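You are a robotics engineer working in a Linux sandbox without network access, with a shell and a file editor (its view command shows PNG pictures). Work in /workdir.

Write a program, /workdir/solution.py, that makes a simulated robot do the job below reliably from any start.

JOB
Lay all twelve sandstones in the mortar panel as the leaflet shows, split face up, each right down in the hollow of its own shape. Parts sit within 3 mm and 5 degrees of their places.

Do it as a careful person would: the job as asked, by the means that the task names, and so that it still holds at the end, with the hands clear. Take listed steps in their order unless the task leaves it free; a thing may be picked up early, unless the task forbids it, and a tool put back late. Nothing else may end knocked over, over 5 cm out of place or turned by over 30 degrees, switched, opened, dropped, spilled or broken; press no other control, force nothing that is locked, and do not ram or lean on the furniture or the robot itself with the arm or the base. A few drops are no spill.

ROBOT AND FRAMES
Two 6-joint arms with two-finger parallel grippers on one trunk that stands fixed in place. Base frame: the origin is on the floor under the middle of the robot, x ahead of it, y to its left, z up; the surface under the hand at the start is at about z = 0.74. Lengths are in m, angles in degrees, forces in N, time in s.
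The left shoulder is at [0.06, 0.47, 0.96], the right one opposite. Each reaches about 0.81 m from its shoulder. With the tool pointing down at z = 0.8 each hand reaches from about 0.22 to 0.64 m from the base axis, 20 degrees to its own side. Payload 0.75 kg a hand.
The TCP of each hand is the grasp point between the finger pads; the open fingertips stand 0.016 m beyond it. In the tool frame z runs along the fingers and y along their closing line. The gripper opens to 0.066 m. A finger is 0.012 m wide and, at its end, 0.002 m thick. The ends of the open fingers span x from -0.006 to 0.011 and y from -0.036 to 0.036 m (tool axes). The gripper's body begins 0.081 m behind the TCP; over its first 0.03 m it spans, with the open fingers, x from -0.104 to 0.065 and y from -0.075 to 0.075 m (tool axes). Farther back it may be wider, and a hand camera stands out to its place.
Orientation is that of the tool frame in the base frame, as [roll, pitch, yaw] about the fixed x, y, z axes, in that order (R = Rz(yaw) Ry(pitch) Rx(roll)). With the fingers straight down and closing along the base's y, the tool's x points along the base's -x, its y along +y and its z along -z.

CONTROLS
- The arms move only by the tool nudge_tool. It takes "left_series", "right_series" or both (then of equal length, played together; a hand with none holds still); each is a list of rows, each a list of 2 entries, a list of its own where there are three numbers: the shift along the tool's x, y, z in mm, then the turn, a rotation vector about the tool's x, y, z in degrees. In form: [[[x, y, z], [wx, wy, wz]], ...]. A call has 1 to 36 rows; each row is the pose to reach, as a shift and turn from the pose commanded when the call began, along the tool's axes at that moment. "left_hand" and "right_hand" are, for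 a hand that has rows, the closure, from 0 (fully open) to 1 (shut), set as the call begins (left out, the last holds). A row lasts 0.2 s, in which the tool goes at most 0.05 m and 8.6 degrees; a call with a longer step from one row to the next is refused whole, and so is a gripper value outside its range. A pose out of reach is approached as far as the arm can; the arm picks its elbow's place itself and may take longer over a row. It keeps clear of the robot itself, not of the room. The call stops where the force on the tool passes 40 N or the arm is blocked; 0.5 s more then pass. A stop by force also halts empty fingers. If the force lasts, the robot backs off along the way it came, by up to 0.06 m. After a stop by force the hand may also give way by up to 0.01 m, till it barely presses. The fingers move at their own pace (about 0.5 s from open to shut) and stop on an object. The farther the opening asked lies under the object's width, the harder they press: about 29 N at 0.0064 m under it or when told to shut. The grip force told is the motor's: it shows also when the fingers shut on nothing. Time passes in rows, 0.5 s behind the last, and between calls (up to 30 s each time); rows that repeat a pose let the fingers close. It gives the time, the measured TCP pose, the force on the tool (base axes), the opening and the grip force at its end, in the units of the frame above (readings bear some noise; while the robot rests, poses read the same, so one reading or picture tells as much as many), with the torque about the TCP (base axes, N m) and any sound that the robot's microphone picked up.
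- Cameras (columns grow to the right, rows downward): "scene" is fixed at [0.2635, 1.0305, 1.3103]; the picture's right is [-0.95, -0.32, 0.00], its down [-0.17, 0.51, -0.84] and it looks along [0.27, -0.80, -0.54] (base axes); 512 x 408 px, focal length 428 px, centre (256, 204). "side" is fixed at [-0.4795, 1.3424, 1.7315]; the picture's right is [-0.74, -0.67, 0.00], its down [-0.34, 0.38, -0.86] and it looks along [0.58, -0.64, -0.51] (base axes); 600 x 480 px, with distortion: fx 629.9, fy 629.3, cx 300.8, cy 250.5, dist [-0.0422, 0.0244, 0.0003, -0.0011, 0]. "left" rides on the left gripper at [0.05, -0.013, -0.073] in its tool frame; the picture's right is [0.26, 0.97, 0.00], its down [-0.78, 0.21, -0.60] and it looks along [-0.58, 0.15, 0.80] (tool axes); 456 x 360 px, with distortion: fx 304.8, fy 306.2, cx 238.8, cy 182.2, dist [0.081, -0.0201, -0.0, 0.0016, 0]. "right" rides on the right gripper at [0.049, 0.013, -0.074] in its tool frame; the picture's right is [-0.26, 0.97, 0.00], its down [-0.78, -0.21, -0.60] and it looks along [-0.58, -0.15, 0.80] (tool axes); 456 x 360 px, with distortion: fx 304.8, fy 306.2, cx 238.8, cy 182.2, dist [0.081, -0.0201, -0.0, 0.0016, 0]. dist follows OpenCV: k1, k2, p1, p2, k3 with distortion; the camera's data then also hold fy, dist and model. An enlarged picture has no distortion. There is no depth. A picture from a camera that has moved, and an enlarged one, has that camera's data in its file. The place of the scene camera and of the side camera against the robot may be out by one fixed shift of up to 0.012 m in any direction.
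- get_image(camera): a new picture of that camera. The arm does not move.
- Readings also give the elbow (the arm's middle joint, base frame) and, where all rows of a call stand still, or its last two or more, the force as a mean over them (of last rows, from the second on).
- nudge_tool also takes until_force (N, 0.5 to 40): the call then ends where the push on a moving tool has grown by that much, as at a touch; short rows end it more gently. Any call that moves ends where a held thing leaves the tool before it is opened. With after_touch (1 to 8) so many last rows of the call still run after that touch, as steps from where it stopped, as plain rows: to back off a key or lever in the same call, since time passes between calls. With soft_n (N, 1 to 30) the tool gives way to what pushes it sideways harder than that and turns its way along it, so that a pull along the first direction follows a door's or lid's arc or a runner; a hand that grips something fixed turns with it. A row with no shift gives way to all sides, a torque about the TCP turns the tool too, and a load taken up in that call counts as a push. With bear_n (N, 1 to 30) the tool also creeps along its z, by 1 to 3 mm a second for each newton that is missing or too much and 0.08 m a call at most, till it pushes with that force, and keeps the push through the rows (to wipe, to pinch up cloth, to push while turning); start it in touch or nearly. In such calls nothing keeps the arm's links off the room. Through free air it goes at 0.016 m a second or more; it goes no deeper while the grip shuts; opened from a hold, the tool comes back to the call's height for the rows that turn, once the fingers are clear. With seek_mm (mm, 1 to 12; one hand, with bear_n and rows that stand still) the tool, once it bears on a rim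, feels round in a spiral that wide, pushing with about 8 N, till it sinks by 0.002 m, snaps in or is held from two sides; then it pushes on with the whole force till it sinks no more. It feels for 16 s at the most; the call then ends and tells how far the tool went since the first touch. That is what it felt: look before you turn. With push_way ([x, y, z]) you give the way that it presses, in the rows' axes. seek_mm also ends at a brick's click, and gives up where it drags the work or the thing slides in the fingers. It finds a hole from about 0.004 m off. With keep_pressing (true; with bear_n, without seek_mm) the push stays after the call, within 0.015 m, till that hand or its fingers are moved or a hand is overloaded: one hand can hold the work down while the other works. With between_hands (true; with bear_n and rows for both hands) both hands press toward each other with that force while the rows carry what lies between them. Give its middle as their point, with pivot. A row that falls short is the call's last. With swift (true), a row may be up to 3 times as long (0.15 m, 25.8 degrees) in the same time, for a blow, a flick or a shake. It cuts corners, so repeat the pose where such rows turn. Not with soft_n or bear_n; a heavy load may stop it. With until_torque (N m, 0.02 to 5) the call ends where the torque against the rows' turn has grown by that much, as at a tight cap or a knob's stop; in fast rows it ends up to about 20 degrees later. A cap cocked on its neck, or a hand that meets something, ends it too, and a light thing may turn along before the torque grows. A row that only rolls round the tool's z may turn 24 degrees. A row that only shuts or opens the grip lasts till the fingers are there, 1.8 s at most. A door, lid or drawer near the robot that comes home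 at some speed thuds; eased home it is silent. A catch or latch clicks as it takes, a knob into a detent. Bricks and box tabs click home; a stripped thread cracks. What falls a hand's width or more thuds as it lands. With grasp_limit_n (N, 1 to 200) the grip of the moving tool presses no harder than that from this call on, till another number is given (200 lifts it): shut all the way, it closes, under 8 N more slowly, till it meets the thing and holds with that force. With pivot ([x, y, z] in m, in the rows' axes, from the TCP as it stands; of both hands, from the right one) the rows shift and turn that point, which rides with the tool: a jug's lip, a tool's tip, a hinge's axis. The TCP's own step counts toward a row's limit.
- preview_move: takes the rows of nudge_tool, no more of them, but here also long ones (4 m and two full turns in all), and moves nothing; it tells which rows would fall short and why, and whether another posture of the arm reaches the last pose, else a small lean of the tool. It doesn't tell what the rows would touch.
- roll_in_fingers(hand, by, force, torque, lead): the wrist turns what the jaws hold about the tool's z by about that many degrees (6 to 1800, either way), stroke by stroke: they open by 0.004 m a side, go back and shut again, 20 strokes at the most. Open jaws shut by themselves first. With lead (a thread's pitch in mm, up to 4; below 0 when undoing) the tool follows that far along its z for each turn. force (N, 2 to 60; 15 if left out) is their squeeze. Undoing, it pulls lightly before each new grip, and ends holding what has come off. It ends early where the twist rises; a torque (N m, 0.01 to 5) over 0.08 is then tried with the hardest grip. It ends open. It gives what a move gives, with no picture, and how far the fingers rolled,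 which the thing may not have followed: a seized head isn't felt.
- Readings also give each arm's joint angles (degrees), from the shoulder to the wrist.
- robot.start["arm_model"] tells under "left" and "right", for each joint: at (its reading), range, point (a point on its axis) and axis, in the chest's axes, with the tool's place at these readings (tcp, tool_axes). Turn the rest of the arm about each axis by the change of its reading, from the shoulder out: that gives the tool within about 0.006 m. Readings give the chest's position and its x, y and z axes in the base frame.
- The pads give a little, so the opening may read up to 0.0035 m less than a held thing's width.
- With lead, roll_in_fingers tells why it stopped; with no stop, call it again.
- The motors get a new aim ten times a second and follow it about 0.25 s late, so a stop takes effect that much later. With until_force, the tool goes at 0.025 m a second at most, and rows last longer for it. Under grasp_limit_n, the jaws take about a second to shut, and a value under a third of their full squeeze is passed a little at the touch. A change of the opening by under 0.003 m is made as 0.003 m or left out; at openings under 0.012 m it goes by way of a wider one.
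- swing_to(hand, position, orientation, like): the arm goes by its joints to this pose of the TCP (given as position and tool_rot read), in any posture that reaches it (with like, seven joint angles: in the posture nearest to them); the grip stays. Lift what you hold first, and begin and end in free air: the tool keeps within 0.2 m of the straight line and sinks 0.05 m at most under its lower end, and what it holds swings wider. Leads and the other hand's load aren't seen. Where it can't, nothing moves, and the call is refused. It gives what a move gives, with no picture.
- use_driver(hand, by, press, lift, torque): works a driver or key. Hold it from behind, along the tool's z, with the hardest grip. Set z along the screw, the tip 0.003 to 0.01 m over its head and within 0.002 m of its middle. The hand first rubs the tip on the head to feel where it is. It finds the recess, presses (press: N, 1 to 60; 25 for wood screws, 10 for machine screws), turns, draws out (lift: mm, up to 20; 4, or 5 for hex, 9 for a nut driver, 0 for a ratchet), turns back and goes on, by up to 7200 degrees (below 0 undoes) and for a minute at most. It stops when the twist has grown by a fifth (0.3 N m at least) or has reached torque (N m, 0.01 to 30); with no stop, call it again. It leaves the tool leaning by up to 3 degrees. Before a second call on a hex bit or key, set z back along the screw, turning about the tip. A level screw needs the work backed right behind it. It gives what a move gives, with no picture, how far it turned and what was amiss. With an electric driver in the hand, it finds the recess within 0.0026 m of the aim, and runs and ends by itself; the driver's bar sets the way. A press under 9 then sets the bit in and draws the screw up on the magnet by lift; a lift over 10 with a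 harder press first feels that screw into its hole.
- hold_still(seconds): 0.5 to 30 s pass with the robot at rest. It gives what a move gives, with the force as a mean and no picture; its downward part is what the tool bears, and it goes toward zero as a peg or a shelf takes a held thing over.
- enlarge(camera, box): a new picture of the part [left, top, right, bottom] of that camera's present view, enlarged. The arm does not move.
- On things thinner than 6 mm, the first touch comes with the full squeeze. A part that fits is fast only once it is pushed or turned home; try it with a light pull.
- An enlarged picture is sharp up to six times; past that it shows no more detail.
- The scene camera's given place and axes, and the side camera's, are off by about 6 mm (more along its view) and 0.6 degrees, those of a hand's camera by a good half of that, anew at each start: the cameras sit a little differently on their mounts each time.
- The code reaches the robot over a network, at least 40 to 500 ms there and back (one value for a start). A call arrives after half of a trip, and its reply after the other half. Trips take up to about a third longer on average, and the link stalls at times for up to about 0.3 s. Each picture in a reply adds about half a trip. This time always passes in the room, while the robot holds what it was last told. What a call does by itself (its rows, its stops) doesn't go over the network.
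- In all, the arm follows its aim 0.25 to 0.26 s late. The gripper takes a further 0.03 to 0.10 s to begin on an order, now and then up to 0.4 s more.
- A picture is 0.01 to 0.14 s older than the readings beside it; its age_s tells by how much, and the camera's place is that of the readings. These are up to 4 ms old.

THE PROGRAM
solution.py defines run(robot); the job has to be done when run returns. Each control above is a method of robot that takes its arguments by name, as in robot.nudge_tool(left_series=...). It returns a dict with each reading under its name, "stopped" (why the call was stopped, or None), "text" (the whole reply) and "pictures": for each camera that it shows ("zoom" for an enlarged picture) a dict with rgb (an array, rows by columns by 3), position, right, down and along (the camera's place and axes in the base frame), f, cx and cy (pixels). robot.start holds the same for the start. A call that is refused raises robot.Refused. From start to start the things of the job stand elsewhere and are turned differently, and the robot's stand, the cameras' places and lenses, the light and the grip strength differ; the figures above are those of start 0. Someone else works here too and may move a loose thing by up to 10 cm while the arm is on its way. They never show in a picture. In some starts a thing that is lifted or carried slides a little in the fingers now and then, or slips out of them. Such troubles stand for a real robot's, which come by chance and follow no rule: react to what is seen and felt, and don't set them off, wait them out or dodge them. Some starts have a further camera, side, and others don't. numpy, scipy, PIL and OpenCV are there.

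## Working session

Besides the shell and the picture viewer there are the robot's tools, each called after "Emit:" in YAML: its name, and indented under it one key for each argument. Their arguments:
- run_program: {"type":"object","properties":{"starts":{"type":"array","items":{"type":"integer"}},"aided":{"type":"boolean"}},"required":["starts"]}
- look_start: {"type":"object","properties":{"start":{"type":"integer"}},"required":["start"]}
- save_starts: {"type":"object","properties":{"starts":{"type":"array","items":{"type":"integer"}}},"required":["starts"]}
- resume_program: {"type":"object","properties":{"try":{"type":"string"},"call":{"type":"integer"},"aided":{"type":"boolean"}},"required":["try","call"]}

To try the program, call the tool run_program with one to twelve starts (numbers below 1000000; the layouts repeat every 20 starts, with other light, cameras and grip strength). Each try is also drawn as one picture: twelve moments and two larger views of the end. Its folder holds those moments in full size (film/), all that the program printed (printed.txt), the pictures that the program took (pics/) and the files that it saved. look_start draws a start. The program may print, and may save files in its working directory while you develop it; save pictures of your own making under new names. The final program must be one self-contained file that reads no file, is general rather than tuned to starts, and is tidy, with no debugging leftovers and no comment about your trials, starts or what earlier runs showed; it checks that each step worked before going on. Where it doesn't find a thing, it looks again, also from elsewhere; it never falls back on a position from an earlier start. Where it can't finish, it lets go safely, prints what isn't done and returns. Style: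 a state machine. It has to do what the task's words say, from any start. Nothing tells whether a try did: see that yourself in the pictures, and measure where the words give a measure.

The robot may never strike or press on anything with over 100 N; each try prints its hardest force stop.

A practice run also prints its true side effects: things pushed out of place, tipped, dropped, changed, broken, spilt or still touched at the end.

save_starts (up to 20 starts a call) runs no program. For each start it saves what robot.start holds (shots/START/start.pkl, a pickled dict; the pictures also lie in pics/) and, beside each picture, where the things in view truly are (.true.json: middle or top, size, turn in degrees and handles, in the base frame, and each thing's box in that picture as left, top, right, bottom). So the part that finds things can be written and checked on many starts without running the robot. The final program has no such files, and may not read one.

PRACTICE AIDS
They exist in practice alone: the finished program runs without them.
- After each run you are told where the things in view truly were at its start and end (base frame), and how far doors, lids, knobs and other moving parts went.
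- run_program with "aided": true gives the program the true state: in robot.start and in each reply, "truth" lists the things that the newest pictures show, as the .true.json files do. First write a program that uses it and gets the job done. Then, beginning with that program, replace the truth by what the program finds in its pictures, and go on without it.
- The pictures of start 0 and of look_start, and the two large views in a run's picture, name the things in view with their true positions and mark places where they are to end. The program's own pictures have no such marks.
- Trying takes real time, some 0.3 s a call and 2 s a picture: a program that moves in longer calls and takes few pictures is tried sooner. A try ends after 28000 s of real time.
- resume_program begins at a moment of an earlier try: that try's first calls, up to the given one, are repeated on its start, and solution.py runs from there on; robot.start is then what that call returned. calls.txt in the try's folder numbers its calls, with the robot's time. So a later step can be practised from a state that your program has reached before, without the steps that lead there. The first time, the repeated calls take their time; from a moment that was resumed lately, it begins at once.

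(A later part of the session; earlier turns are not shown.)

```bash
cd /workdir; ls -la src dev; wc -l src/*.py dev/dbg.py solution.py; cat dev/mk.sh
```

```text
dev:
total 164
drwxr-xr-x  3 agent agent 4096 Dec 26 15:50 .
drwxr-xr-x 10 agent agent 4096 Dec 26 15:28 ..
drwxr-xr-x  2 agent agent 4096 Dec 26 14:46 __pycache__
-rw-r--r--  1 agent agent 2343 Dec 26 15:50 dbg.py
-rw-r--r--  1 agent agent  493 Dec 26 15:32 fake.py
-rw-r--r--  1 agent agent 4573 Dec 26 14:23 fitpanel0.py
-rw-r--r--  1 agent agent  826 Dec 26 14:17 grid.py
-rw-r--r--  1 agent agent 2135 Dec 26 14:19 kin.py
-rw-r--r--  1 agent agent 1521 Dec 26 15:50 lib.py
-rw-r--r--  1 agent agent  745 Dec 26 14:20 logrob.py
-rwxr-xr-x  1 agent agent  302 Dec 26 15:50 mk.sh
-rw-r--r--  1 agent agent  727 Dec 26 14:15 mont.py
-rw-r--r--  1 agent agent 1053 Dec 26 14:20 p2.py
-rw-r--r--  1 agent agent 1619 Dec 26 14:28 p3.py
-rw-r--r--  1 agent agent 5841 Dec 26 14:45 p4.py
-rw-r--r--  1 agent agent 5711 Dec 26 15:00 p5.py
-rw-r--r--  1 agent agent  814 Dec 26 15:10 p6.py
-rw-r--r--  1 agent agent 1845 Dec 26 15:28 p7.py
-rw-r--r--  1 agent agent 2096 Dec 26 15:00 phead.py
-rw-r--r--  1 agent agent 2971 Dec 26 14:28 probe_lib.py
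-rw-r--r--  1 agent agent 1455 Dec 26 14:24 reach.py
-rw-r--r--  1 agent agent 1360 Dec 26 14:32 section.py
-rw-r--r--  1 agent agent 1059 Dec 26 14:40 t_band.py
-rw-r--r--  1 agent agent  952 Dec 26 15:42 t_basin.py
-rw-r--r--  1 agent agent 2584 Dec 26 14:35 t_cal.py
-rw-r--r--  1 agent agent 1735 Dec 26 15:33 t_col.py
-rw-r--r--  1 agent agent  439 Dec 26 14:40 t_f.py
-rw-r--r--  1 agent agent 2865 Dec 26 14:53 t_finger.py
-rw-r--r--  1 agent agent  762 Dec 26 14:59 t_mask.py
-rw-r--r--  1 agent agent 1786 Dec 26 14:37 t_misc.py
-rw-r--r--  1 agent agent 1311 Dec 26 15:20 t_old.py
-rw-r--r--  1 agent agent 1198 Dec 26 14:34 t_panel.py
-rw-r--r--  1 agent agent 1480 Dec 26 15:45 t_plan.py
-rw-r--r--  1 agent agent  887 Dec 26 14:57 t_reach2.py
-rw-r--r--  1 agent agent 1589 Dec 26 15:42 t_rec.py
-rw-r--r--  1 agent agent  429 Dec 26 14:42 t_scene.py
-rw-r--r--  1 agent agent 1791 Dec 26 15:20 t_search.py
-rw-r--r--  1 agent agent  453 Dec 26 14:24 truth.py

src:
total 108
drwxr-xr-x  2 agent agent  4096 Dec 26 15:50 .
drwxr-xr-x 10 agent agent  4096 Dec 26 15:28 ..
-rw-r--r--  1 agent agent  9214 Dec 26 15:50 a_geometry.py
-rw-r--r--  1 agent agent  6013 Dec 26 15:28 b_kinematics.py
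-rw-r--r--  1 agent agent 18103 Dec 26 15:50 c_vision.py
-rw-r--r--  1 agent agent 12285 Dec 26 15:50 d_arm.py
-rw-r--r--  1 agent agent  5238 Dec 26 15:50 e_table.py
-rw-r--r--  1 agent agent  9090 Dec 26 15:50 f_plan.py
-rw-r--r--  1 agent agent 26754 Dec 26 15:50 g_job.py
   249 src/a_geometry.py
   130 src/b_kinematics.py
   335 src/c_vision.py
   249 src/d_arm.py
    98 src/e_table.py
   177 src/f_plan.py
   529 src/g_job.py
    39 dev/dbg.py
  1806 solution.py
  3612 total
#!/bin/bash
# mk.sh [probe.py]: practice build with logging;  mk.sh final: clean build
cd /workdir
if [ "$1" == final ]; then cat src/*.py | grep -v '#dbg$' | sed 's/ as trouble:/:/' > solution.py
else (cat src/*.py; cat dev/dbg.py; [ -n "$1" ] && cat $1) > solution.py; fi
python -c "import solution"
```

```bash
cd /workdir; cat src/a_geometry.py src/b_kinematics.py
```

```text
"""Lay twelve sandstones in the mortar panel, in the order and places of the leaflet.

Panel and stones are located by fitting their drawings to the edges in the pictures.  The
panel is also the target on which the arms and hand cameras are calibrated.  A state machine
(class Job) fetches, lays and checks one stone after the other.
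Lengths are in m and angles in degrees unless a name says otherwise; poses are 4x4 matrices.
"""
import collections
import copy
import functools
import itertools

import cv2
import numpy as np
from scipy.ndimage import gaussian_filter1d
from scipy.optimize import least_squares
from scipy.spatial.transform import Rotation

# ---------------------------------------------------------------------------------------------
# Poses
# ---------------------------------------------------------------------------------------------

X, Y, Z = np.eye(3)
inv, norm = np.linalg.inv, np.linalg.norm


def pose(R=None, p=(0.0, 0.0, 0.0)):
    T = np.eye(4)
    if R is not None:
        T[:3, :3] = R
    T[:3, 3] = p
    return T


def shift(x=0.0, y=0.0, z=0.0):
    return pose(p=(x, y, z))


def rot(axis, angle):
    return cv2.Rodrigues(np.radians(angle) * axis)[0]


def turn(axis, angle):
    return pose(rot(axis, angle))


def twist_pose(v):
    """Pose of a rotation vector (rad) followed by a shift."""
    return pose(cv2.Rodrigues(np.asarray(v[:3], float))[0], v[3:])


def pose_twist(T):
    return np.r_[Rotation.from_matrix(T[:3, :3]).as_rotvec(), T[:3, 3]]


def apply(T, points):
    return np.asarray(points) @ T[:3, :3].T + T[:3, 3]


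def unit(v):
    return v / np.maximum(norm(v, axis=-1, keepdims=True), 1e-12)


def wrap(angle):
    return (angle + 180.0) % 360.0 - 180.0


def yaw_of(T):
    return np.degrees(np.arctan2(T[1, 0] - T[0, 1], T[0, 0] + T[1, 1]))


def tilt_of(T):
    return np.degrees(np.arccos(np.clip(T[2, 2], -1.0, 1.0)))


def flat(x, y, z, yaw):
    return pose(rot(Z, yaw), (x, y, z))


def levelled(T, z=None):
    return flat(T[0, 3], T[1, 3], T[2, 3] if z is None else z, yaw_of(T))


def raised(T, height):
    return shift(z=height) @ T


def about(point, T):
    """The motion T carried out about a point instead of the origin."""
    return shift(*point) @ T @ shift(*-np.asarray(point))


def weights(turn_deg, shift_m):
    """Information matrix of a pose, from the spread of its turns and shifts."""
    spread = np.r_[np.radians(np.broadcast_to(turn_deg, 3)), np.broadcast_to(shift_m, 3)]
    return np.diag(spread ** -2.0)


def inward_normals(outline):
    along = unit(np.roll(outline, -1, 0) - outline)
    return np.c_[-along[:, 1], along[:, 0]]


def inset(outline, by):
    """Convex, counter-clockwise outline with every side moved inward."""
    n = inward_normals(outline)
    m = np.roll(n, 1, 0)
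    return outline + by * (n + m) / (1.0 + (n * m).sum(1))[:, None]


def at_height(outline, z):
    return np.c_[outline, np.full(len(outline), z)]


def rectangle(half_x, half_y):
    return np.array([[-half_x, -half_y], [half_x, -half_y], [half_x, half_y], [-half_x, half_y]])


# ---------------------------------------------------------------------------------------------
# The panel and its stones, as the leaflet draws them
# ---------------------------------------------------------------------------------------------
# Panel frame: origin in the middle of the plane of the mortar ribs, label on the -y side.
# Stone frame: origin in the centre of the underside, axes as the panel's once it is laid.

TABLE_Z = 0.74
BOARD_HEIGHT = 0.012
PANEL_HEIGHT = 0.026
RIB_Z = TABLE_Z + PANEL_HEIGHT
HOLLOW_DEPTH = 0.013
PANEL_OUTLINE = rectangle(0.176, 0.1025)
FIELD = rectangle(0.162, 0.0885)
HALF_RIB, HALF_JOINT, SPLIT_RISE = 0.003, 0.006, 0.0006
BED_JOINTS_MM = (88.5, 29.5, -20.5, -88.5)
CROSS_JOINTS_MM = (  # per row: x of each joint at the row's upper and lower side
    ((-71.6, -84.2), (-14.8, 2.9), (106.4, 90.2)),
    ((-100.9, -85.1), (22.0, 6.2), (69.1, 87.3)),
    ((-52.4, -69.4), (-4.2, 10.3), (94.2, 82.0)))
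LEAFLET_ROWS = (  # steps 2 to 4: colour and thickness (mm) of each stone
    (("brown", 26), ("yellow", 24), ("beige", 25), ("orange", 26)),
    (("beige", 25), ("red", 26), ("yellow", 24), ("cream", 25)),
    (("orange", 24), ("cream", 25), ("brown", 26), ("yellow", 24)))
TINTS = {  # log of red over green, green over blue and brightness, against the grey of the ribs
    "brown": (0.18, 0.22, -0.59), "yellow": (0.14, 0.48, -0.18), "beige": (0.09, 0.21, -0.2),
    "orange": (0.31, 0.42, -0.4), "red": (0.4, 0.19, -0.52), "cream": (0.04, 0.145, 0.02)}


class Edges:
    """Points along the straight edges of a drawing, with the edges' directions."""

    def __init__(self):
        self.points, self.along = np.zeros((0, 3)), np.zeros((0, 3))
        self.faces, self.kind = np.zeros((0, 2, 3)), np.zeros(0, int)

    def add(self, a, b, faces, kind, spacing):
        """faces: the outward normals of the two faces that meet in the edge."""
        count = max(2, int(round(norm(b - a) / spacing)))
        t = (np.arange(count)[:, None] + 0.75) / (count + 0.5)
        self.points = np.r_[self.points, a + t * (b - a)]
        self.along = np.r_[self.along, np.tile(unit(b - a), (count, 1))]
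        self.faces = np.r_[self.faces, np.tile(faces, (count, 1, 1))]
        self.kind = np.r_[self.kind, np.full(count, kind)]


RIB_EDGE, FRAME_EDGE, TOP_EDGE, FOOT_EDGE, CORNER_EDGE, FINGER_EDGE = range(6)


class Prism:
    """Upright convex body over an outline."""

    def __init__(self, outline, low, high):
        self.outline = outline
        self.foot, self.top = at_height(outline, low), at_height(outline, high)
        self.corners = np.r_[self.foot, self.top]
        self.sides = -at_height(inward_normals(outline), 0.0)
        self.planes = np.r_[self.sides, [Z, -Z]]
        self.offsets = np.r_[(self.sides * self.foot).sum(1), high, -low]

    def distance(self, T, points):
        """About how far the points lie outside the body at pose T (negative: inside)."""
        return (apply(inv(T), points) @ self.planes.T - self.offsets).max(-1)

    def hides(self, T, eye, points, margin):
        """Which points the body at pose T hides from the eye."""
        to_body = inv(T)
        eye = apply(to_body, eye)
        rate = (apply(to_body, points) - eye) @ self.planes.T
        rate[abs(rate) < 1e-9] = 1e-9
        t = (self.offsets + margin - self.planes @ eye) / rate
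        enter = np.where(rate < 0, t, 0.0).max(1)
        leave = np.where(rate > 0, t, 1.0).min(1)
        return enter < np.minimum(leave, 1.0)


class Stone(Prism):
    def __init__(self, row, column, cell, colour, thickness):
        outline = inset(cell, HALF_JOINT)
        moments = cv2.moments(np.float32(outline * 1000))
        centre = np.array([moments["m10"], moments["m01"]]) / moments["m00"] / 1000
        self.row, self.colour, self.height = row, colour, thickness
        self.name = f"{colour} stone (row {row + 1}, place {column + 1})"
        super().__init__(outline - centre, 0.0, self.height)
        self.seat = shift(*centre, -HOLLOW_DEPTH)
        self.hollow = inset(cell, HALF_RIB)
        self.width = np.ptp(outline[:, 1])
        self.mid_y = (self.outline[:, 1].min() + self.outline[:, 1].max()) / 2
        self.radius = norm(self.outline, axis=1).max()
        self.mass = 2300.0 * moments["m00"] * 1e-6 * thickness
        self.face = at_height(np.concatenate([self.outline * share for share in (0.2, 0.45, 0.7)]), thickness)
        self.edges = Edges()
        for k, side in enumerate(self.sides):
            n = (k + 1) % 4
            self.edges.add(self.top[k], self.top[n], (side, Z), TOP_EDGE, 0.005)
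            self.edges.add(self.foot[k], self.foot[n], (side, -Z), FOOT_EDGE, 0.005)
            self.edges.add(self.foot[n], self.top[n], (side, self.sides[n]), CORNER_EDGE, 0.005)


def draw_stones():
    stones = []
    for row, (joints, kinds) in enumerate(zip(CROSS_JOINTS_MM, LEAFLET_ROWS)):
        upper, lower = BED_JOINTS_MM[row:row + 2]
        ends = [(FIELD[0, 0] * 1000,) * 2, *joints, (FIELD[1, 0] * 1000,) * 2]
        for column, (colour, thickness) in enumerate(kinds):
            left, right = ends[column:column + 2]
            cell = [[left[1], lower], [right[1], lower], [right[0], upper], [left[0], upper]]
            stones.append(Stone(row, column, np.array(cell) / 1000, colour, thickness / 1000 + SPLIT_RISE))
    return stones


STONES = draw_stones()


class Panel(Prism):
    def __init__(self):
        super().__init__(PANEL_OUTLINE, -PANEL_HEIGHT, 0.0)
        self.edges = Edges()
        for stone in STONES:
            rim = at_height(stone.hollow, 0.0)
            for k, wall in enumerate(at_height(inward_normals(stone.hollow), 0.0)):
                self.edges.add(rim[k], rim[(k + 1) % 4], (wall, Z), RIB_EDGE, 0.008)
        border = at_height(inset(FIELD, -0.0008), 0.0)
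        for k, side in enumerate(self.sides):
            n = (k + 1) % 4
            self.edges.add(border[n], border[k], (Z, Z), RIB_EDGE, 0.008)
            self.edges.add(self.top[k], self.top[n], (side, Z), FRAME_EDGE, 0.008)
            self.edges.add(self.foot[k], self.foot[n], (side, -Z), FOOT_EDGE, 0.012)


PANEL = Panel()

# ---------------------------------------------------------------------------------------------
# Kinematics
# ---------------------------------------------------------------------------------------------
# Joint vectors hold the six joints that move, signed as on the right arm.

SHOULDER = {"left": np.array([0.0597, 0.4702, 0.9605]), "right": np.array([0.0597, -0.4702, 0.9605])}
UPPER_ARM, FOREARM, HAND = np.array([0.06, 0.0, 0.3]), 0.3, 0.2
JOINT_SIGNS = {"left": np.array([-1, 1, 1, -1, 1, -1]), "right": np.ones(6)}
JOINT_LOW = np.array([-120.0, -60.0, 18.0, -120.0, 12.0, -172.0])
JOINT_HIGH = np.array([120.0, 68.5, 150.0, 120.0, 123.0, 172.0])
HAND_TO_TOOL = np.array([[0.0, 0.0, 1.0], [0.0, 1.0, 0.0], [-1.0, 0.0, 0.0]])
FINGERS_DOWN = pose(np.diag([-1.0, 1.0, -1.0]))


def chain(side, q):
    """Tool pose, and a point on and the direction of every joint's axis."""
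    R1 = rot(Z, q[0])
    R2 = R1 @ rot(Y, q[1])
    R3 = R2 @ rot(Y, q[2] - 90.0)
    R4 = R3 @ rot(X, q[3])
    R5 = R4 @ rot(Y, q[4])
    elbow = SHOULDER[side] + R2 @ UPPER_ARM
    wrist = elbow + FOREARM * R3[:, 0]
    tool = pose(R5 @ rot(X, q[5]) @ HAND_TO_TOOL, wrist + HAND * R5[:, 0])
    points = np.array([SHOULDER[side], SHOULDER[side], elbow, wrist, wrist, wrist])
    return tool, points, np.array([Z, R1[:, 1], R1[:, 1], R3[:, 0], R4[:, 1], R5[:, 0]])


def forward(side, q):
    return chain(side, q)[0]


def inverse(side, T):
    """Joints, elbow up, for a tool pose; None if the arm is too short."""
    wrist = T[:3, 3] - HAND * T[:3, 2] - SHOULDER[side]
    upper, reach = norm(UPPER_ARM), norm(wrist)
    if not 0.1 < reach < upper + FOREARM:
        return None
    crank = np.arctan2(UPPER_ARM[0], UPPER_ARM[2])
    rise = np.arccos((upper ** 2 + reach ** 2 - FOREARM ** 2) / (2 * upper * reach))
    bend = np.arccos((reach ** 2 - upper ** 2 - FOREARM ** 2) / (2 * upper * FOREARM))
    q = np.degrees([np.arctan2(wrist[1], wrist[0]),
                    np.arctan2(norm(wrist[:2]), wrist[2]) - rise - crank, bend + crank])
    M = (rot(Z, q[0]) @ rot(Y, q[1] + q[2] - 90.0)).T @ T[:3, :3] @ HAND_TO_TOOL.T
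    return np.r_[q, np.degrees([np.arctan2(M[1, 0], -M[2, 0]), np.arccos(np.clip(M[0, 0], -1, 1)),
                                np.arctan2(M[0, 1], M[0, 2])])]


def within_limits(q, margin=0.0):
    return q is not None and (q > JOINT_LOW + margin).all() and (q < JOINT_HIGH - margin).all()


def hand_pose(point, yaw=0.0, pitch=0.0):
    """Fingers down, camera looking toward yaw; with pitch the fingers lean that way too."""
    return pose(rot(Z, yaw) @ rot(Y, -pitch), point) @ FINGERS_DOWN


def gravity_torque(side, q, load):
    """Torque (N m) that the arm's weight and a load (kg) in the hand put on each joint."""
    tool, points, axes = chain(side, q)
    masses = ((0.8, (points[1] + points[2]) / 2, 2), (0.8, (points[2] + points[3]) / 2, 3),
              (1.0, (points[3] + tool[:3, 3]) / 2, 6), (load, tool[:3, 3], 6))
    return sum((np.cross(centre - points, -9.81 * mass * Z) * axes).sum(1) * (np.arange(6) < joints)
               for mass, centre, joints in masses)


def path_coordinates(side, q):
    """Wrist x and y, tool height, spin about the vertical (unwrapped) and lean of the hand."""
    tool, points, _ = chain(side, q)
    upright = tool @ FINGERS_DOWN
    rough = q[0] - q[5] - q[3] * np.sin(np.radians(q[1] + q[2] - 90.0))
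    spin = rough + wrap(yaw_of(upright) - rough)
    return np.r_[points[3, :2], tool[2, 3], spin, pose_twist(turn(Z, -spin) @ upright)[:2]]


def path_joints(side, coordinates):
    x, y, z, spin, *lean = coordinates
    T = turn(Z, spin) @ twist_pose([*lean, 0, 0, 0, 0]) @ FINGERS_DOWN
    T[:3, 3] = x + HAND * T[0, 2], y + HAND * T[1, 2], z
    return inverse(side, T)


def joint_path(side, start, goal, shares, bow=0.0):
    """Joints on a way that keeps a held stone level.  The wrist goes straight, or bows back."""
    a, b = path_coordinates(side, start), path_coordinates(side, goal)
    back = np.r_[bow * unit(SHOULDER[side][:2] - (a[:2] + b[:2]) / 2), np.zeros(4)]
    path = [path_joints(side, a + s * (b - a) + 4.0 * s * (1.0 - s) * back) for s in shares]
    if all(within_limits(q, -2.5) for q in path) and abs(np.diff([start, *path], axis=0)).max() < 35.0:
        return path
    raised = np.array([0.0, -100.0 * bow, 0.0, 0.0, 0.0, 0.0])
    return [start + s * (goal - start) + 4.0 * s * (1.0 - s) * raised for s in shares]


# The hand frame has the tool's axes and its origin midway between the fingertips.
FINGERTIPS = np.array([0.0025, 0.0, 0.0136])
FULL_OPENING = 0.066


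def finger_section(back):
    """Corners of a finger so far behind its tip; y runs outward from its inner face."""
    return np.array([[x, y, -back] for x in (0.0047 + 0.24 * back, -0.0047 - 0.326 * back)
                     for y in (0.083 * back, 0.0018 + 0.312 * back)])


def both_fingers(points, opening):
    return [(points + [0.0, opening / 2, 0.0]) * [1, way, 1] for way in (-1, 1)]


def lattice(low, high, step):
    axes = [np.linspace(a, b, int(np.ceil((b - a) / step)) + 1) for a, b in zip(low, high)]
    return np.stack(np.meshgrid(*axes), -1).reshape(-1, len(axes))


FINGER = np.concatenate([np.r_[section, (section[:2] + section[2:]) / 2] for section in
                         map(finger_section, (0.0, 0.004, 0.008, 0.013, 0.02, 0.03, 0.045, 0.068))])
HAND_BODY = np.r_[lattice((-0.107, -0.075, -0.125), (0.063, 0.075, -0.095), 0.03),   # gripper
                  lattice((0.035, -0.025, -0.095), (0.06, 0.025, -0.082), 0.03)]     # camera


class OpenFingers:
    """The edges of the open fingers that their camera sees against the background."""

    def __init__(self):
        self.edges = Edges()
        for tip, root in zip(both_fingers(finger_section(0.0), FULL_OPENING),
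                             both_fingers(finger_section(0.03), FULL_OPENING)):
            for a, b in ((tip[0], tip[2]), (tip[1], root[1]), (tip[2], root[2])):
                self.edges.add(a, b, (-Z, -Z), FINGER_EDGE, 0.003)
```

```bash
cd /workdir; cat src/c_vision.py
```

```text
# ---------------------------------------------------------------------------------------------
# Pictures, and fitting a drawing to them
# ---------------------------------------------------------------------------------------------

class View:
    """An undistorted picture with the pose of its camera."""

    def __init__(self, picture):
        self.rgb = np.asarray(picture["rgb"])
        self.log = np.log(self.rgb.astype(np.float32) + 12.0)
        self.f = float(picture["f"])
        self.centre = np.array([picture["cx"], picture["cy"]], float)
        axes = np.c_[picture["right"], picture["down"], picture["along"]]
        self.told = pose(Rotation.from_matrix(axes).as_matrix(), picture["position"])
        self.camera = self.told
        self.clear = np.ones(self.rgb.shape[:2], np.uint8)

    @property
    def eye(self):
        return self.camera[:3, 3]

    def project(self, points):
        c = apply(inv(self.camera), points)
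        return self.centre + self.f * c[..., :2] / np.maximum(c[..., 2:], 1e-3)

    def sample(self, image, pixels):
        pixels = np.float32(pixels)
        grid = pixels.reshape(-1, pixels.shape[-2], 2)
        values = cv2.remap(image, grid, None, cv2.INTER_LINEAR, borderMode=cv2.BORDER_REPLICATE)
        return values.reshape(pixels.shape[:-1] + image.shape[2:])

    def shows(self, pixels, border=2):
        """Which pixels lie in the picture and are not behind the fingers."""
        height, width = self.clear.shape
        column, row = np.rint(np.clip(pixels, -1, 1e4)).astype(int).T
        inside = (column >= border) & (column < width - border) & (row >= border) & (row < height - border)
        return inside & (self.clear[np.clip(row, 0, height - 1), np.clip(column, 0, width - 1)] > 0)

    def colours(self, points):
        """Log colours of those of the points that are in view."""
        pixels = self.project(points)
        return self.sample(self.log, pixels)[self.shows(pixels)]

    def from_above(self, corner, size, z, cell):
        """The plane at height z as a map (rows along y), and where that map is known."""
        plane = np.array([[cell, 0, corner[0]], [0, cell, corner[1]], [0, 0, z], [0, 0, 1]])
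        lens = np.array([[self.f, 0, self.centre[0]], [0, self.f, self.centre[1]], [0, 0, 1]])
        H = lens @ inv(self.camera)[:3] @ plane
        shape = tuple(int(round(s / cell)) for s in size)
        flags = cv2.INTER_LINEAR | cv2.WARP_INVERSE_MAP
        fine = H @ np.array([[0.5, 0, -0.25], [0, 0.5, -0.25], [0, 0, 1]])
        image = cv2.warpPerspective(self.log, fine, (2 * shape[0], 2 * shape[1]), flags=flags,
                                    borderMode=cv2.BORDER_REPLICATE)
        known = cv2.warpPerspective(self.clear, H, shape, flags=flags) > 0
        columns, rows = np.meshgrid(np.arange(shape[0]), np.arange(shape[1]))
        ahead = H[2, 0] * columns + H[2, 1] * rows + H[2, 2] > 0.01
        return cv2.resize(image, shape, interpolation=cv2.INTER_AREA), known & ahead


EDGE_CONTRAST = np.array([0.10, 0.06, 0.022, 0.022, 0.022, 0.2])  # per kind: what counts as a clear edge
EDGE_SPREAD = np.array([0.2, 0.4, 0.6, 0.4, 0.3, 0.3]) / 1000     # per kind: how true it runs


def colour_change(d):
    """Size of a change of log colour; changes of hue count more than those of brightness."""
    grey = d.mean(-1, keepdims=True)
    return np.sqrt(grey[..., 0] ** 2 + 4.0 * ((d - grey) ** 2).sum(-1))


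class EdgeSearch:
    """The edges in a picture that lie near a body's drawn edges."""

    def __init__(self, body, T, view, reach, hidden_by):
        edges = body.edges
        points = apply(T, edges.points)
        facing = np.einsum("nfk,nk->nf", edges.faces @ T[:3, :3].T, unit(view.eye - points))
        pixels = view.project(points)
        seen = (facing.max(1) > 0.12) & view.shows(pixels)
        seen &= (edges.kind != FRAME_EDGE) | (facing[:, 0] < 0)
        for other, other_pose in hidden_by:
            seen &= ~other.hides(other_pose, view.eye, points, 0.002)
        along = view.project(points + 0.001 * edges.along @ T[:3, :3].T) - pixels
        scale = view.f / norm(points - view.eye, axis=1)
        seen &= norm(along, axis=1) > 0.0002 * scale
        self.view, self.count = view, int(seen.sum())
        self.points, self.kind = edges.points[seen], edges.kind[seen]
        self.lengthwise = abs(edges.along[seen, 0]) > 0.7
        self.pixels, self.scale = pixels[seen], scale[seen]
        along = along[seen]
        self.normal = unit(np.c_[-along[:, 1], along[:, 0]])
        self.floor = np.hypot(0.35, EDGE_SPREAD[self.kind] * self.scale)
        if self.count:
            self.find(along, reach)

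    def find(self, along, reach):
        """Keep the three clearest changes of colour across each point of the drawing."""
        half = int(np.clip(reach * np.median(self.scale), 3, 40) * 2) + 8
        steps = np.arange(-half, half + 1) * 0.5
        across = self.pixels[:, None] + steps[None, :, None] * self.normal[:, None]
        profile = np.mean([self.view.sample(self.view.log, across + mm * along[:, None])
                           for mm in (-1.6, -0.8, 0.0, 0.8, 1.6)], axis=0)
        sharp = 5.0 * gaussian_filter1d(profile, 1.8, axis=1, order=1, mode="nearest")
        soft = 5.0 * gaussian_filter1d(profile, 7.0, axis=1, order=1, mode="nearest")
        strength = np.minimum(colour_change(sharp - soft), colour_change(sharp))
        ribs = self.kind == RIB_EDGE
        strength[ribs] = np.maximum(sharp[ribs, :, 2], 0.0)
        left, mid, right = strength[:, :-2], strength[:, 1:-1], strength[:, 2:]
        peaks = np.where((mid >= left) & (mid > right), mid, 0.0)
        peaks[:, :4] = peaks[:, -4:] = 0.0
        best = np.argsort(-peaks, axis=1)[:, :3]
        a, b, c, height = (np.take_along_axis(v, best, 1) for v in (left, mid, right, peaks))
        self.offsets = steps[best + 1] + 0.25 * np.clip((c - a) / np.maximum(2 * b - a - c, 1e-6), -1, 1)
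        contrast = np.maximum(EDGE_CONTRAST[self.kind][:, None], 0.3 * height[:, :1])
        self.clarity = height ** 2 / (height ** 2 + contrast ** 2)

    def pull(self, T, blur):
        """Normal equations that draw the body toward the edges, and each point's support."""
        M = inv(self.view.camera) @ T
        c = apply(M, self.points)
        depth = np.maximum(c[:, 2:], 0.01)
        pixels = self.view.centre + self.view.f * c[:, :2] / depth
        miss = self.offsets - ((pixels - self.pixels) * self.normal).sum(1)[:, None]
        spread = np.hypot(self.floor, blur * self.scale)
        likely = self.clarity * np.exp(-0.5 * (miss / (1.5 * spread[:, None])) ** 2)
        share = likely / (likely.sum(1, keepdims=True) + 0.15)
        push = np.c_[self.normal, -(self.normal * c[:, :2] / depth).sum(1)] * self.view.f / depth
        push = push @ M[:3, :3]
        J = np.c_[np.cross(self.points, push), push] / (2.0 * spread[:, None])
        return (J.T * share.sum(1)) @ J, J.T @ ((share * miss).sum(1) / (2.0 * spread)), likely.max(1)


class Fit:
    """A body's pose as fitted to the edges in some views, starting from and held near a guess.

    support: the share of the drawn edges in view that the pictures confirm;
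    seen: how many points of the drawing were in view; info: how sure the pictures are of the pose.
    """

    def __init__(self, body, views, guess, hold, reaches, hidden_by=(), start=None):
        self.body, self.pose = body, guess if start is None else start
        self.support, self.seen, self.info = 0.0, 0, np.zeros((6, 6))
        for stage, reach in enumerate(reaches):
            searches = [EdgeSearch(body, self.pose, view, reach, hidden_by) for view in views]
            self.searches = [s for s in searches if s.count]
            self.seen = sum(s.count for s in self.searches)
            if self.seen < 8:
                self.support = 0.0
                return
            last = stage == len(reaches) - 1
            for blur in reach * np.array([0.25, 0.15, 0.0, 0.0] if last else [0.45, 0.35, 0.25, 0.15]):
                pulls = [s.pull(self.pose, blur) for s in self.searches]
                self.info = sum(p[0] for p in pulls)
                force = sum(p[1] for p in pulls) - hold @ pose_twist(inv(guess) @ self.pose)
                self.pose = self.pose @ twist_pose(np.linalg.solve(self.info + hold, force))
            self.supports = np.concatenate([p[2] for p in pulls])
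            self.support = float(self.supports.mean())

    @property
    def score(self):
        """The support, marked down where little of the body is in view."""
        return self.support * self.seen / (self.seen + 5.0)

    @property
    def weakest(self):
        """The support of the lengthwise edges or that of the others, whichever is less."""
        if self.seen < 8:
            return 0.0
        lengthwise = np.concatenate([search.lengthwise for search in self.searches])
        parts = self.supports[lengthwise], self.supports[~lengthwise]
        return min((part.mean() for part in parts if len(part) >= 8), default=self.support)


def strongest(score, count, apart):
    """Rows and columns of the highest peaks of a map."""
    peaks = (score >= cv2.dilate(score, np.ones((apart, apart), np.uint8))) & (score > 0)
    rows, columns = np.nonzero(peaks)
    order = np.argsort(-score[rows, columns])[:count]
    return list(zip(rows[order], columns[order]))


def search_panel(view, hidden_by=(), near=None):
    """Look for the pattern of the ribs anywhere on the table, or round a pose; the best Fit."""
    cell, radius = 0.003, 0.21
    middle, half = ((0.5, 0.1), np.array([0.5, 0.7])) if near is None else (near[:2, 3], np.full(2, 0.33))
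    image, known = view.from_above(middle - half, 2 * half, RIB_Z, cell)
    blue = image[..., 2]
    ridges = np.minimum(cv2.morphologyEx(blue, cv2.MORPH_TOPHAT, np.ones((5, 5), np.uint8)), 0.4)
    ridges = cv2.GaussianBlur(ridges * known, (0, 0), 1.0)
    n = int(radius / cell)
    found = []
    for yaw in np.arange(0.0, 360.0, 4.0) if near is None else yaw_of(near) + np.arange(-12.0, 13.0, 3.0):
        ribs, field = np.zeros((2, 2 * n + 1, 2 * n + 1), np.float32)

        def corners(outline):
            return np.int32(np.rint(outline @ rot(Z, yaw)[:2, :2].T / cell) + n)

        cv2.polylines(ribs, [corners(inset(s.hollow, -HALF_RIB)) for s in STONES], True, 1.0, 2)
        cv2.fillConvexPoly(field, corners(PANEL_OUTLINE), 1.0)
        score = cv2.matchTemplate(ridges, ribs / ribs.sum() - field / field.sum(), cv2.TM_CCORR)
        for row, column in strongest(score, 2, 9):
            x, y = middle - half + (np.array([column, row]) + n) * cell
            found.append((score[row, column], flat(x, y, RIB_Z, yaw)))
    found.sort(key=lambda item: -item[0])
    fits = [Fit(PANEL, [view], T, weights(6.0, 0.03), (0.02, 0.014, 0.009, 0.005, 0.003),
                [(body, T @ place) for body, place in hidden_by]) for _, T in found[:6]]
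    return max(fits, key=lambda fit: fit.support * min(fit.seen, 200), default=None)


def edge_maps(image, known):
    """For normals at 0, 6, 12 ... 174 degrees: how clearly an edge runs by each cell of a map."""
    grey = image.mean(2, keepdims=True)
    channels = np.concatenate([grey, 2.0 * (image - grey)], 2)
    channels = cv2.GaussianBlur(channels, (0, 0), 0.6) - cv2.GaussianBlur(channels, (0, 0), 3.0)
    dx, dy = (cv2.Sobel(channels, cv2.CV_32F, *order, scale=0.125) for order in ((1, 0), (0, 1)))
    xx, xy, yy = (cv2.GaussianBlur(v.sum(2), (0, 0), 0.8) for v in (dx * dx, dx * dy, dy * dy))
    known = cv2.erode(np.uint8(known), np.ones((3, 3), np.uint8))
    maps = []
    for angle in np.radians(np.arange(0, 180, 6)):
        c, s = float(np.cos(angle)), float(np.sin(angle))
        across = xx * c * c + 2 * xy * c * s + yy * s * s
        clear = (across - 6.0 * (xx + yy - across)) / (xx + yy + 0.025 ** 2)
        maps.append(cv2.GaussianBlur(np.maximum(clear, 0.0) * known, (0, 0), 0.8))
    return maps


def colour_error(colour, samples):
    """How far log colours (less the ribs' grey) are from a stone's; shade makes them warmer."""
    shade = samples.mean(-1) - TINTS[colour][2]
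    hue = -np.diff(samples) - TINTS[colour][:2] + 0.08 * shade[..., None]
    return np.hypot(norm(hue, axis=-1) / 0.022, shade / np.where(shade < 0, 0.35, 0.15))


def face_error(stone, views, T):
    """The colour error of a stone's split face at pose T; up to about 2 is usual."""
    samples = np.concatenate([np.zeros((0, 3)), *(view.colours(apply(T, stone.face)) - view.grey for view in views)])
    return colour_error(stone.colour, np.median(samples, axis=0)) if len(samples) >= 3 else np.inf


def outline_scores(stone, maps, box, yaws, cell):
    """How well a stone's outline matches the edge maps, for each yaw and each cell of a box."""
    left, top, width, height = box
    along = np.roll(stone.outline, -1, 0) - stone.outline
    points = (stone.outline[:, None] + np.linspace(0.1, 0.9, 5)[:, None] * along[:, None]).reshape(-1, 2)
    normals = np.repeat(np.degrees(np.arctan2(stone.sides[:, 1], stone.sides[:, 0])), 5)
    scores = np.zeros((len(yaws), height, width), np.float32)
    for score, yaw in zip(scores, yaws):
        cells = np.rint(points @ rot(Z, yaw)[:2, :2].T / cell).astype(int) + [left, top]
        for (x, y), normal in zip(cells, np.rint((normals + yaw) / 6).astype(int) % 30):
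            score += maps[normal][y:y + height, x:x + width]
    return scores / len(points)


def stone_guesses(view, stones, z):
    """Poses at which stones match the patches of their colour, if their split faces are at height z."""
    cell, size, border, yaws = 0.002, 0.6, 32, np.arange(0, 360, 6)
    ray = view.camera[:3, :3] @ [0.0, -0.1, 1.0]
    corner = (view.eye + ray * (z - view.eye[2]) / min(ray[2], -0.3))[:2] - size / 2
    image, known = view.from_above(corner, (size, size), z, cell)
    maps, smooth = edge_maps(image, known), cv2.blur(image, (3, 3)) - view.grey
    for colour in TINTS:
        alike = cv2.blur(np.float32(known & (colour_error(colour, smooth) < 3.0)), (11, 11))
        patches = np.pad(np.uint8(alike > 0.6)[border:-border, border:-border], border)
        for *box, area in cv2.connectedComponentsWithStats(patches)[2][1:]:
            left, top, width, height = box
            for stone in (stone for stone in stones if stone.colour == colour and area > 25):
                scores = outline_scores(stone, maps, box, yaws, cell) * patches[top:top + height, left:left + width]
                for _ in range(3):
                    k, row, column = np.unravel_index(scores.argmax(), scores.shape)
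                    if scores[k, row, column] > 0.1:
                        x, y = corner + np.array([left + column, top + row]) * cell
                        yield stone, flat(x, y, z - stone.height, yaws[k])
                    near = np.s_[max(row - 12, 0):row + 13, max(column - 12, 0):column + 13]
                    scores[(abs(wrap(yaws - yaws[k])) < 30, *near)] = 0.0


def showing(views, point):
    """The nearest few views that have this point in sight."""
    views = [view for view in views if view.shows(view.project(point + 0.02 * np.array([X, -X, Y, -Y]))).sum() > 1]
    return sorted(views, key=lambda view: norm(view.eye - point))[:3]


def fit_stone(stone, views, guess, hidden_by, level=False):
    """Fit a loose stone near a guess, and rate the fit by its edges and colour."""
    views = showing(views, apply(guess, stone.height * Z))
    hold = weights((0.3, 0.3, 10.0) if level else 12.0, 0.012)
    fit = Fit(stone, views, guess, hold, (0.013, 0.008, 0.005, 0.0025), hidden_by)
    fit.merit = fit.score - 0.015 * min(face_error(stone, views, fit.pose), 9.0) ** 2 + 0.03 * (tilt_of(fit.pose) < 2.0)
    if not TABLE_Z - 0.008 < fit.pose[2, 3] < RIB_Z + 0.04:
        fit.merit = 0.0
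    return fit


def best_first(fits):
    return sorted(fits, key=lambda fit: -fit.merit)


def leaning_fits(fit, stones, views, hidden_by):
    """Try every stone of about the right colour at a fit's place, turned and leaning every way."""
    face = levelled(fit.pose @ shift(z=fit.body.height))
    leans = [np.eye(4), *(turn(rot(Z, way) @ X, 18.0) for way in range(0, 360, 72))]
    return [fit_stone(stone, views, face @ lean @ flat(0.0, 0.0, -stone.height, yaw), hidden_by)
            for stone in stones if face_error(stone, views, fit.pose) < 3.0
            for lean in leans for yaw in range(0, 360, 30)]


def recognise(views, stones, known, wanted_at, heights, hidden_by, thorough):
    """Find stones in views, at the places that wanted_at accepts.

    known: stones with their last poses; heights: those at which split faces are looked for.
    Returns the Fit of each stone found, and the best Fit at each place that looks like a stone.
    """
    guesses = []
    for stone, T in [*known, *(guess for view in views for z in heights for guess in stone_guesses(view, stones, z))]:
        if wanted_at(T[:3, 3]) and not any(stone is other and norm(T[:3, 3] - U[:3, 3]) < 0.008
                                           and T[:3, 0] @ U[:3, 0] > 0.97 for other, U in guesses):
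            guesses.append((stone, T))
    fits = [fit_stone(stone, views, T, hidden_by, level=tilt_of(T) < 1.0) for stone, T in guesses]
    places, rest = [], best_first(fit for fit in fits if fit.merit > 0.25)
    while rest:
        here = [fit for fit in rest if norm(fit.pose[:2, 3] - rest[0].pose[:2, 3]) < 0.034]
        rest = [fit for fit in rest if fit not in here]
        more = [fit_stone(fit.body, views, fit.pose, hidden_by) for fit in here[:3]]
        best = best_first(here + more)[0]
        if thorough and best.merit < 0.75:
            more += leaning_fits(best, stones, views, hidden_by)
        fits += more
        places.append(best_first(here + more)[0])
    found = {}
    for fit in best_first(fits):
        if fit.merit > 0.5 and fit.body not in found and wanted_at(fit.pose[:3, 3]) and all(
                norm(fit.pose[:2, 3] - other.pose[:2, 3]) > 0.034 for other in found.values()):
            found[fit.body] = fit
    return found, places
```

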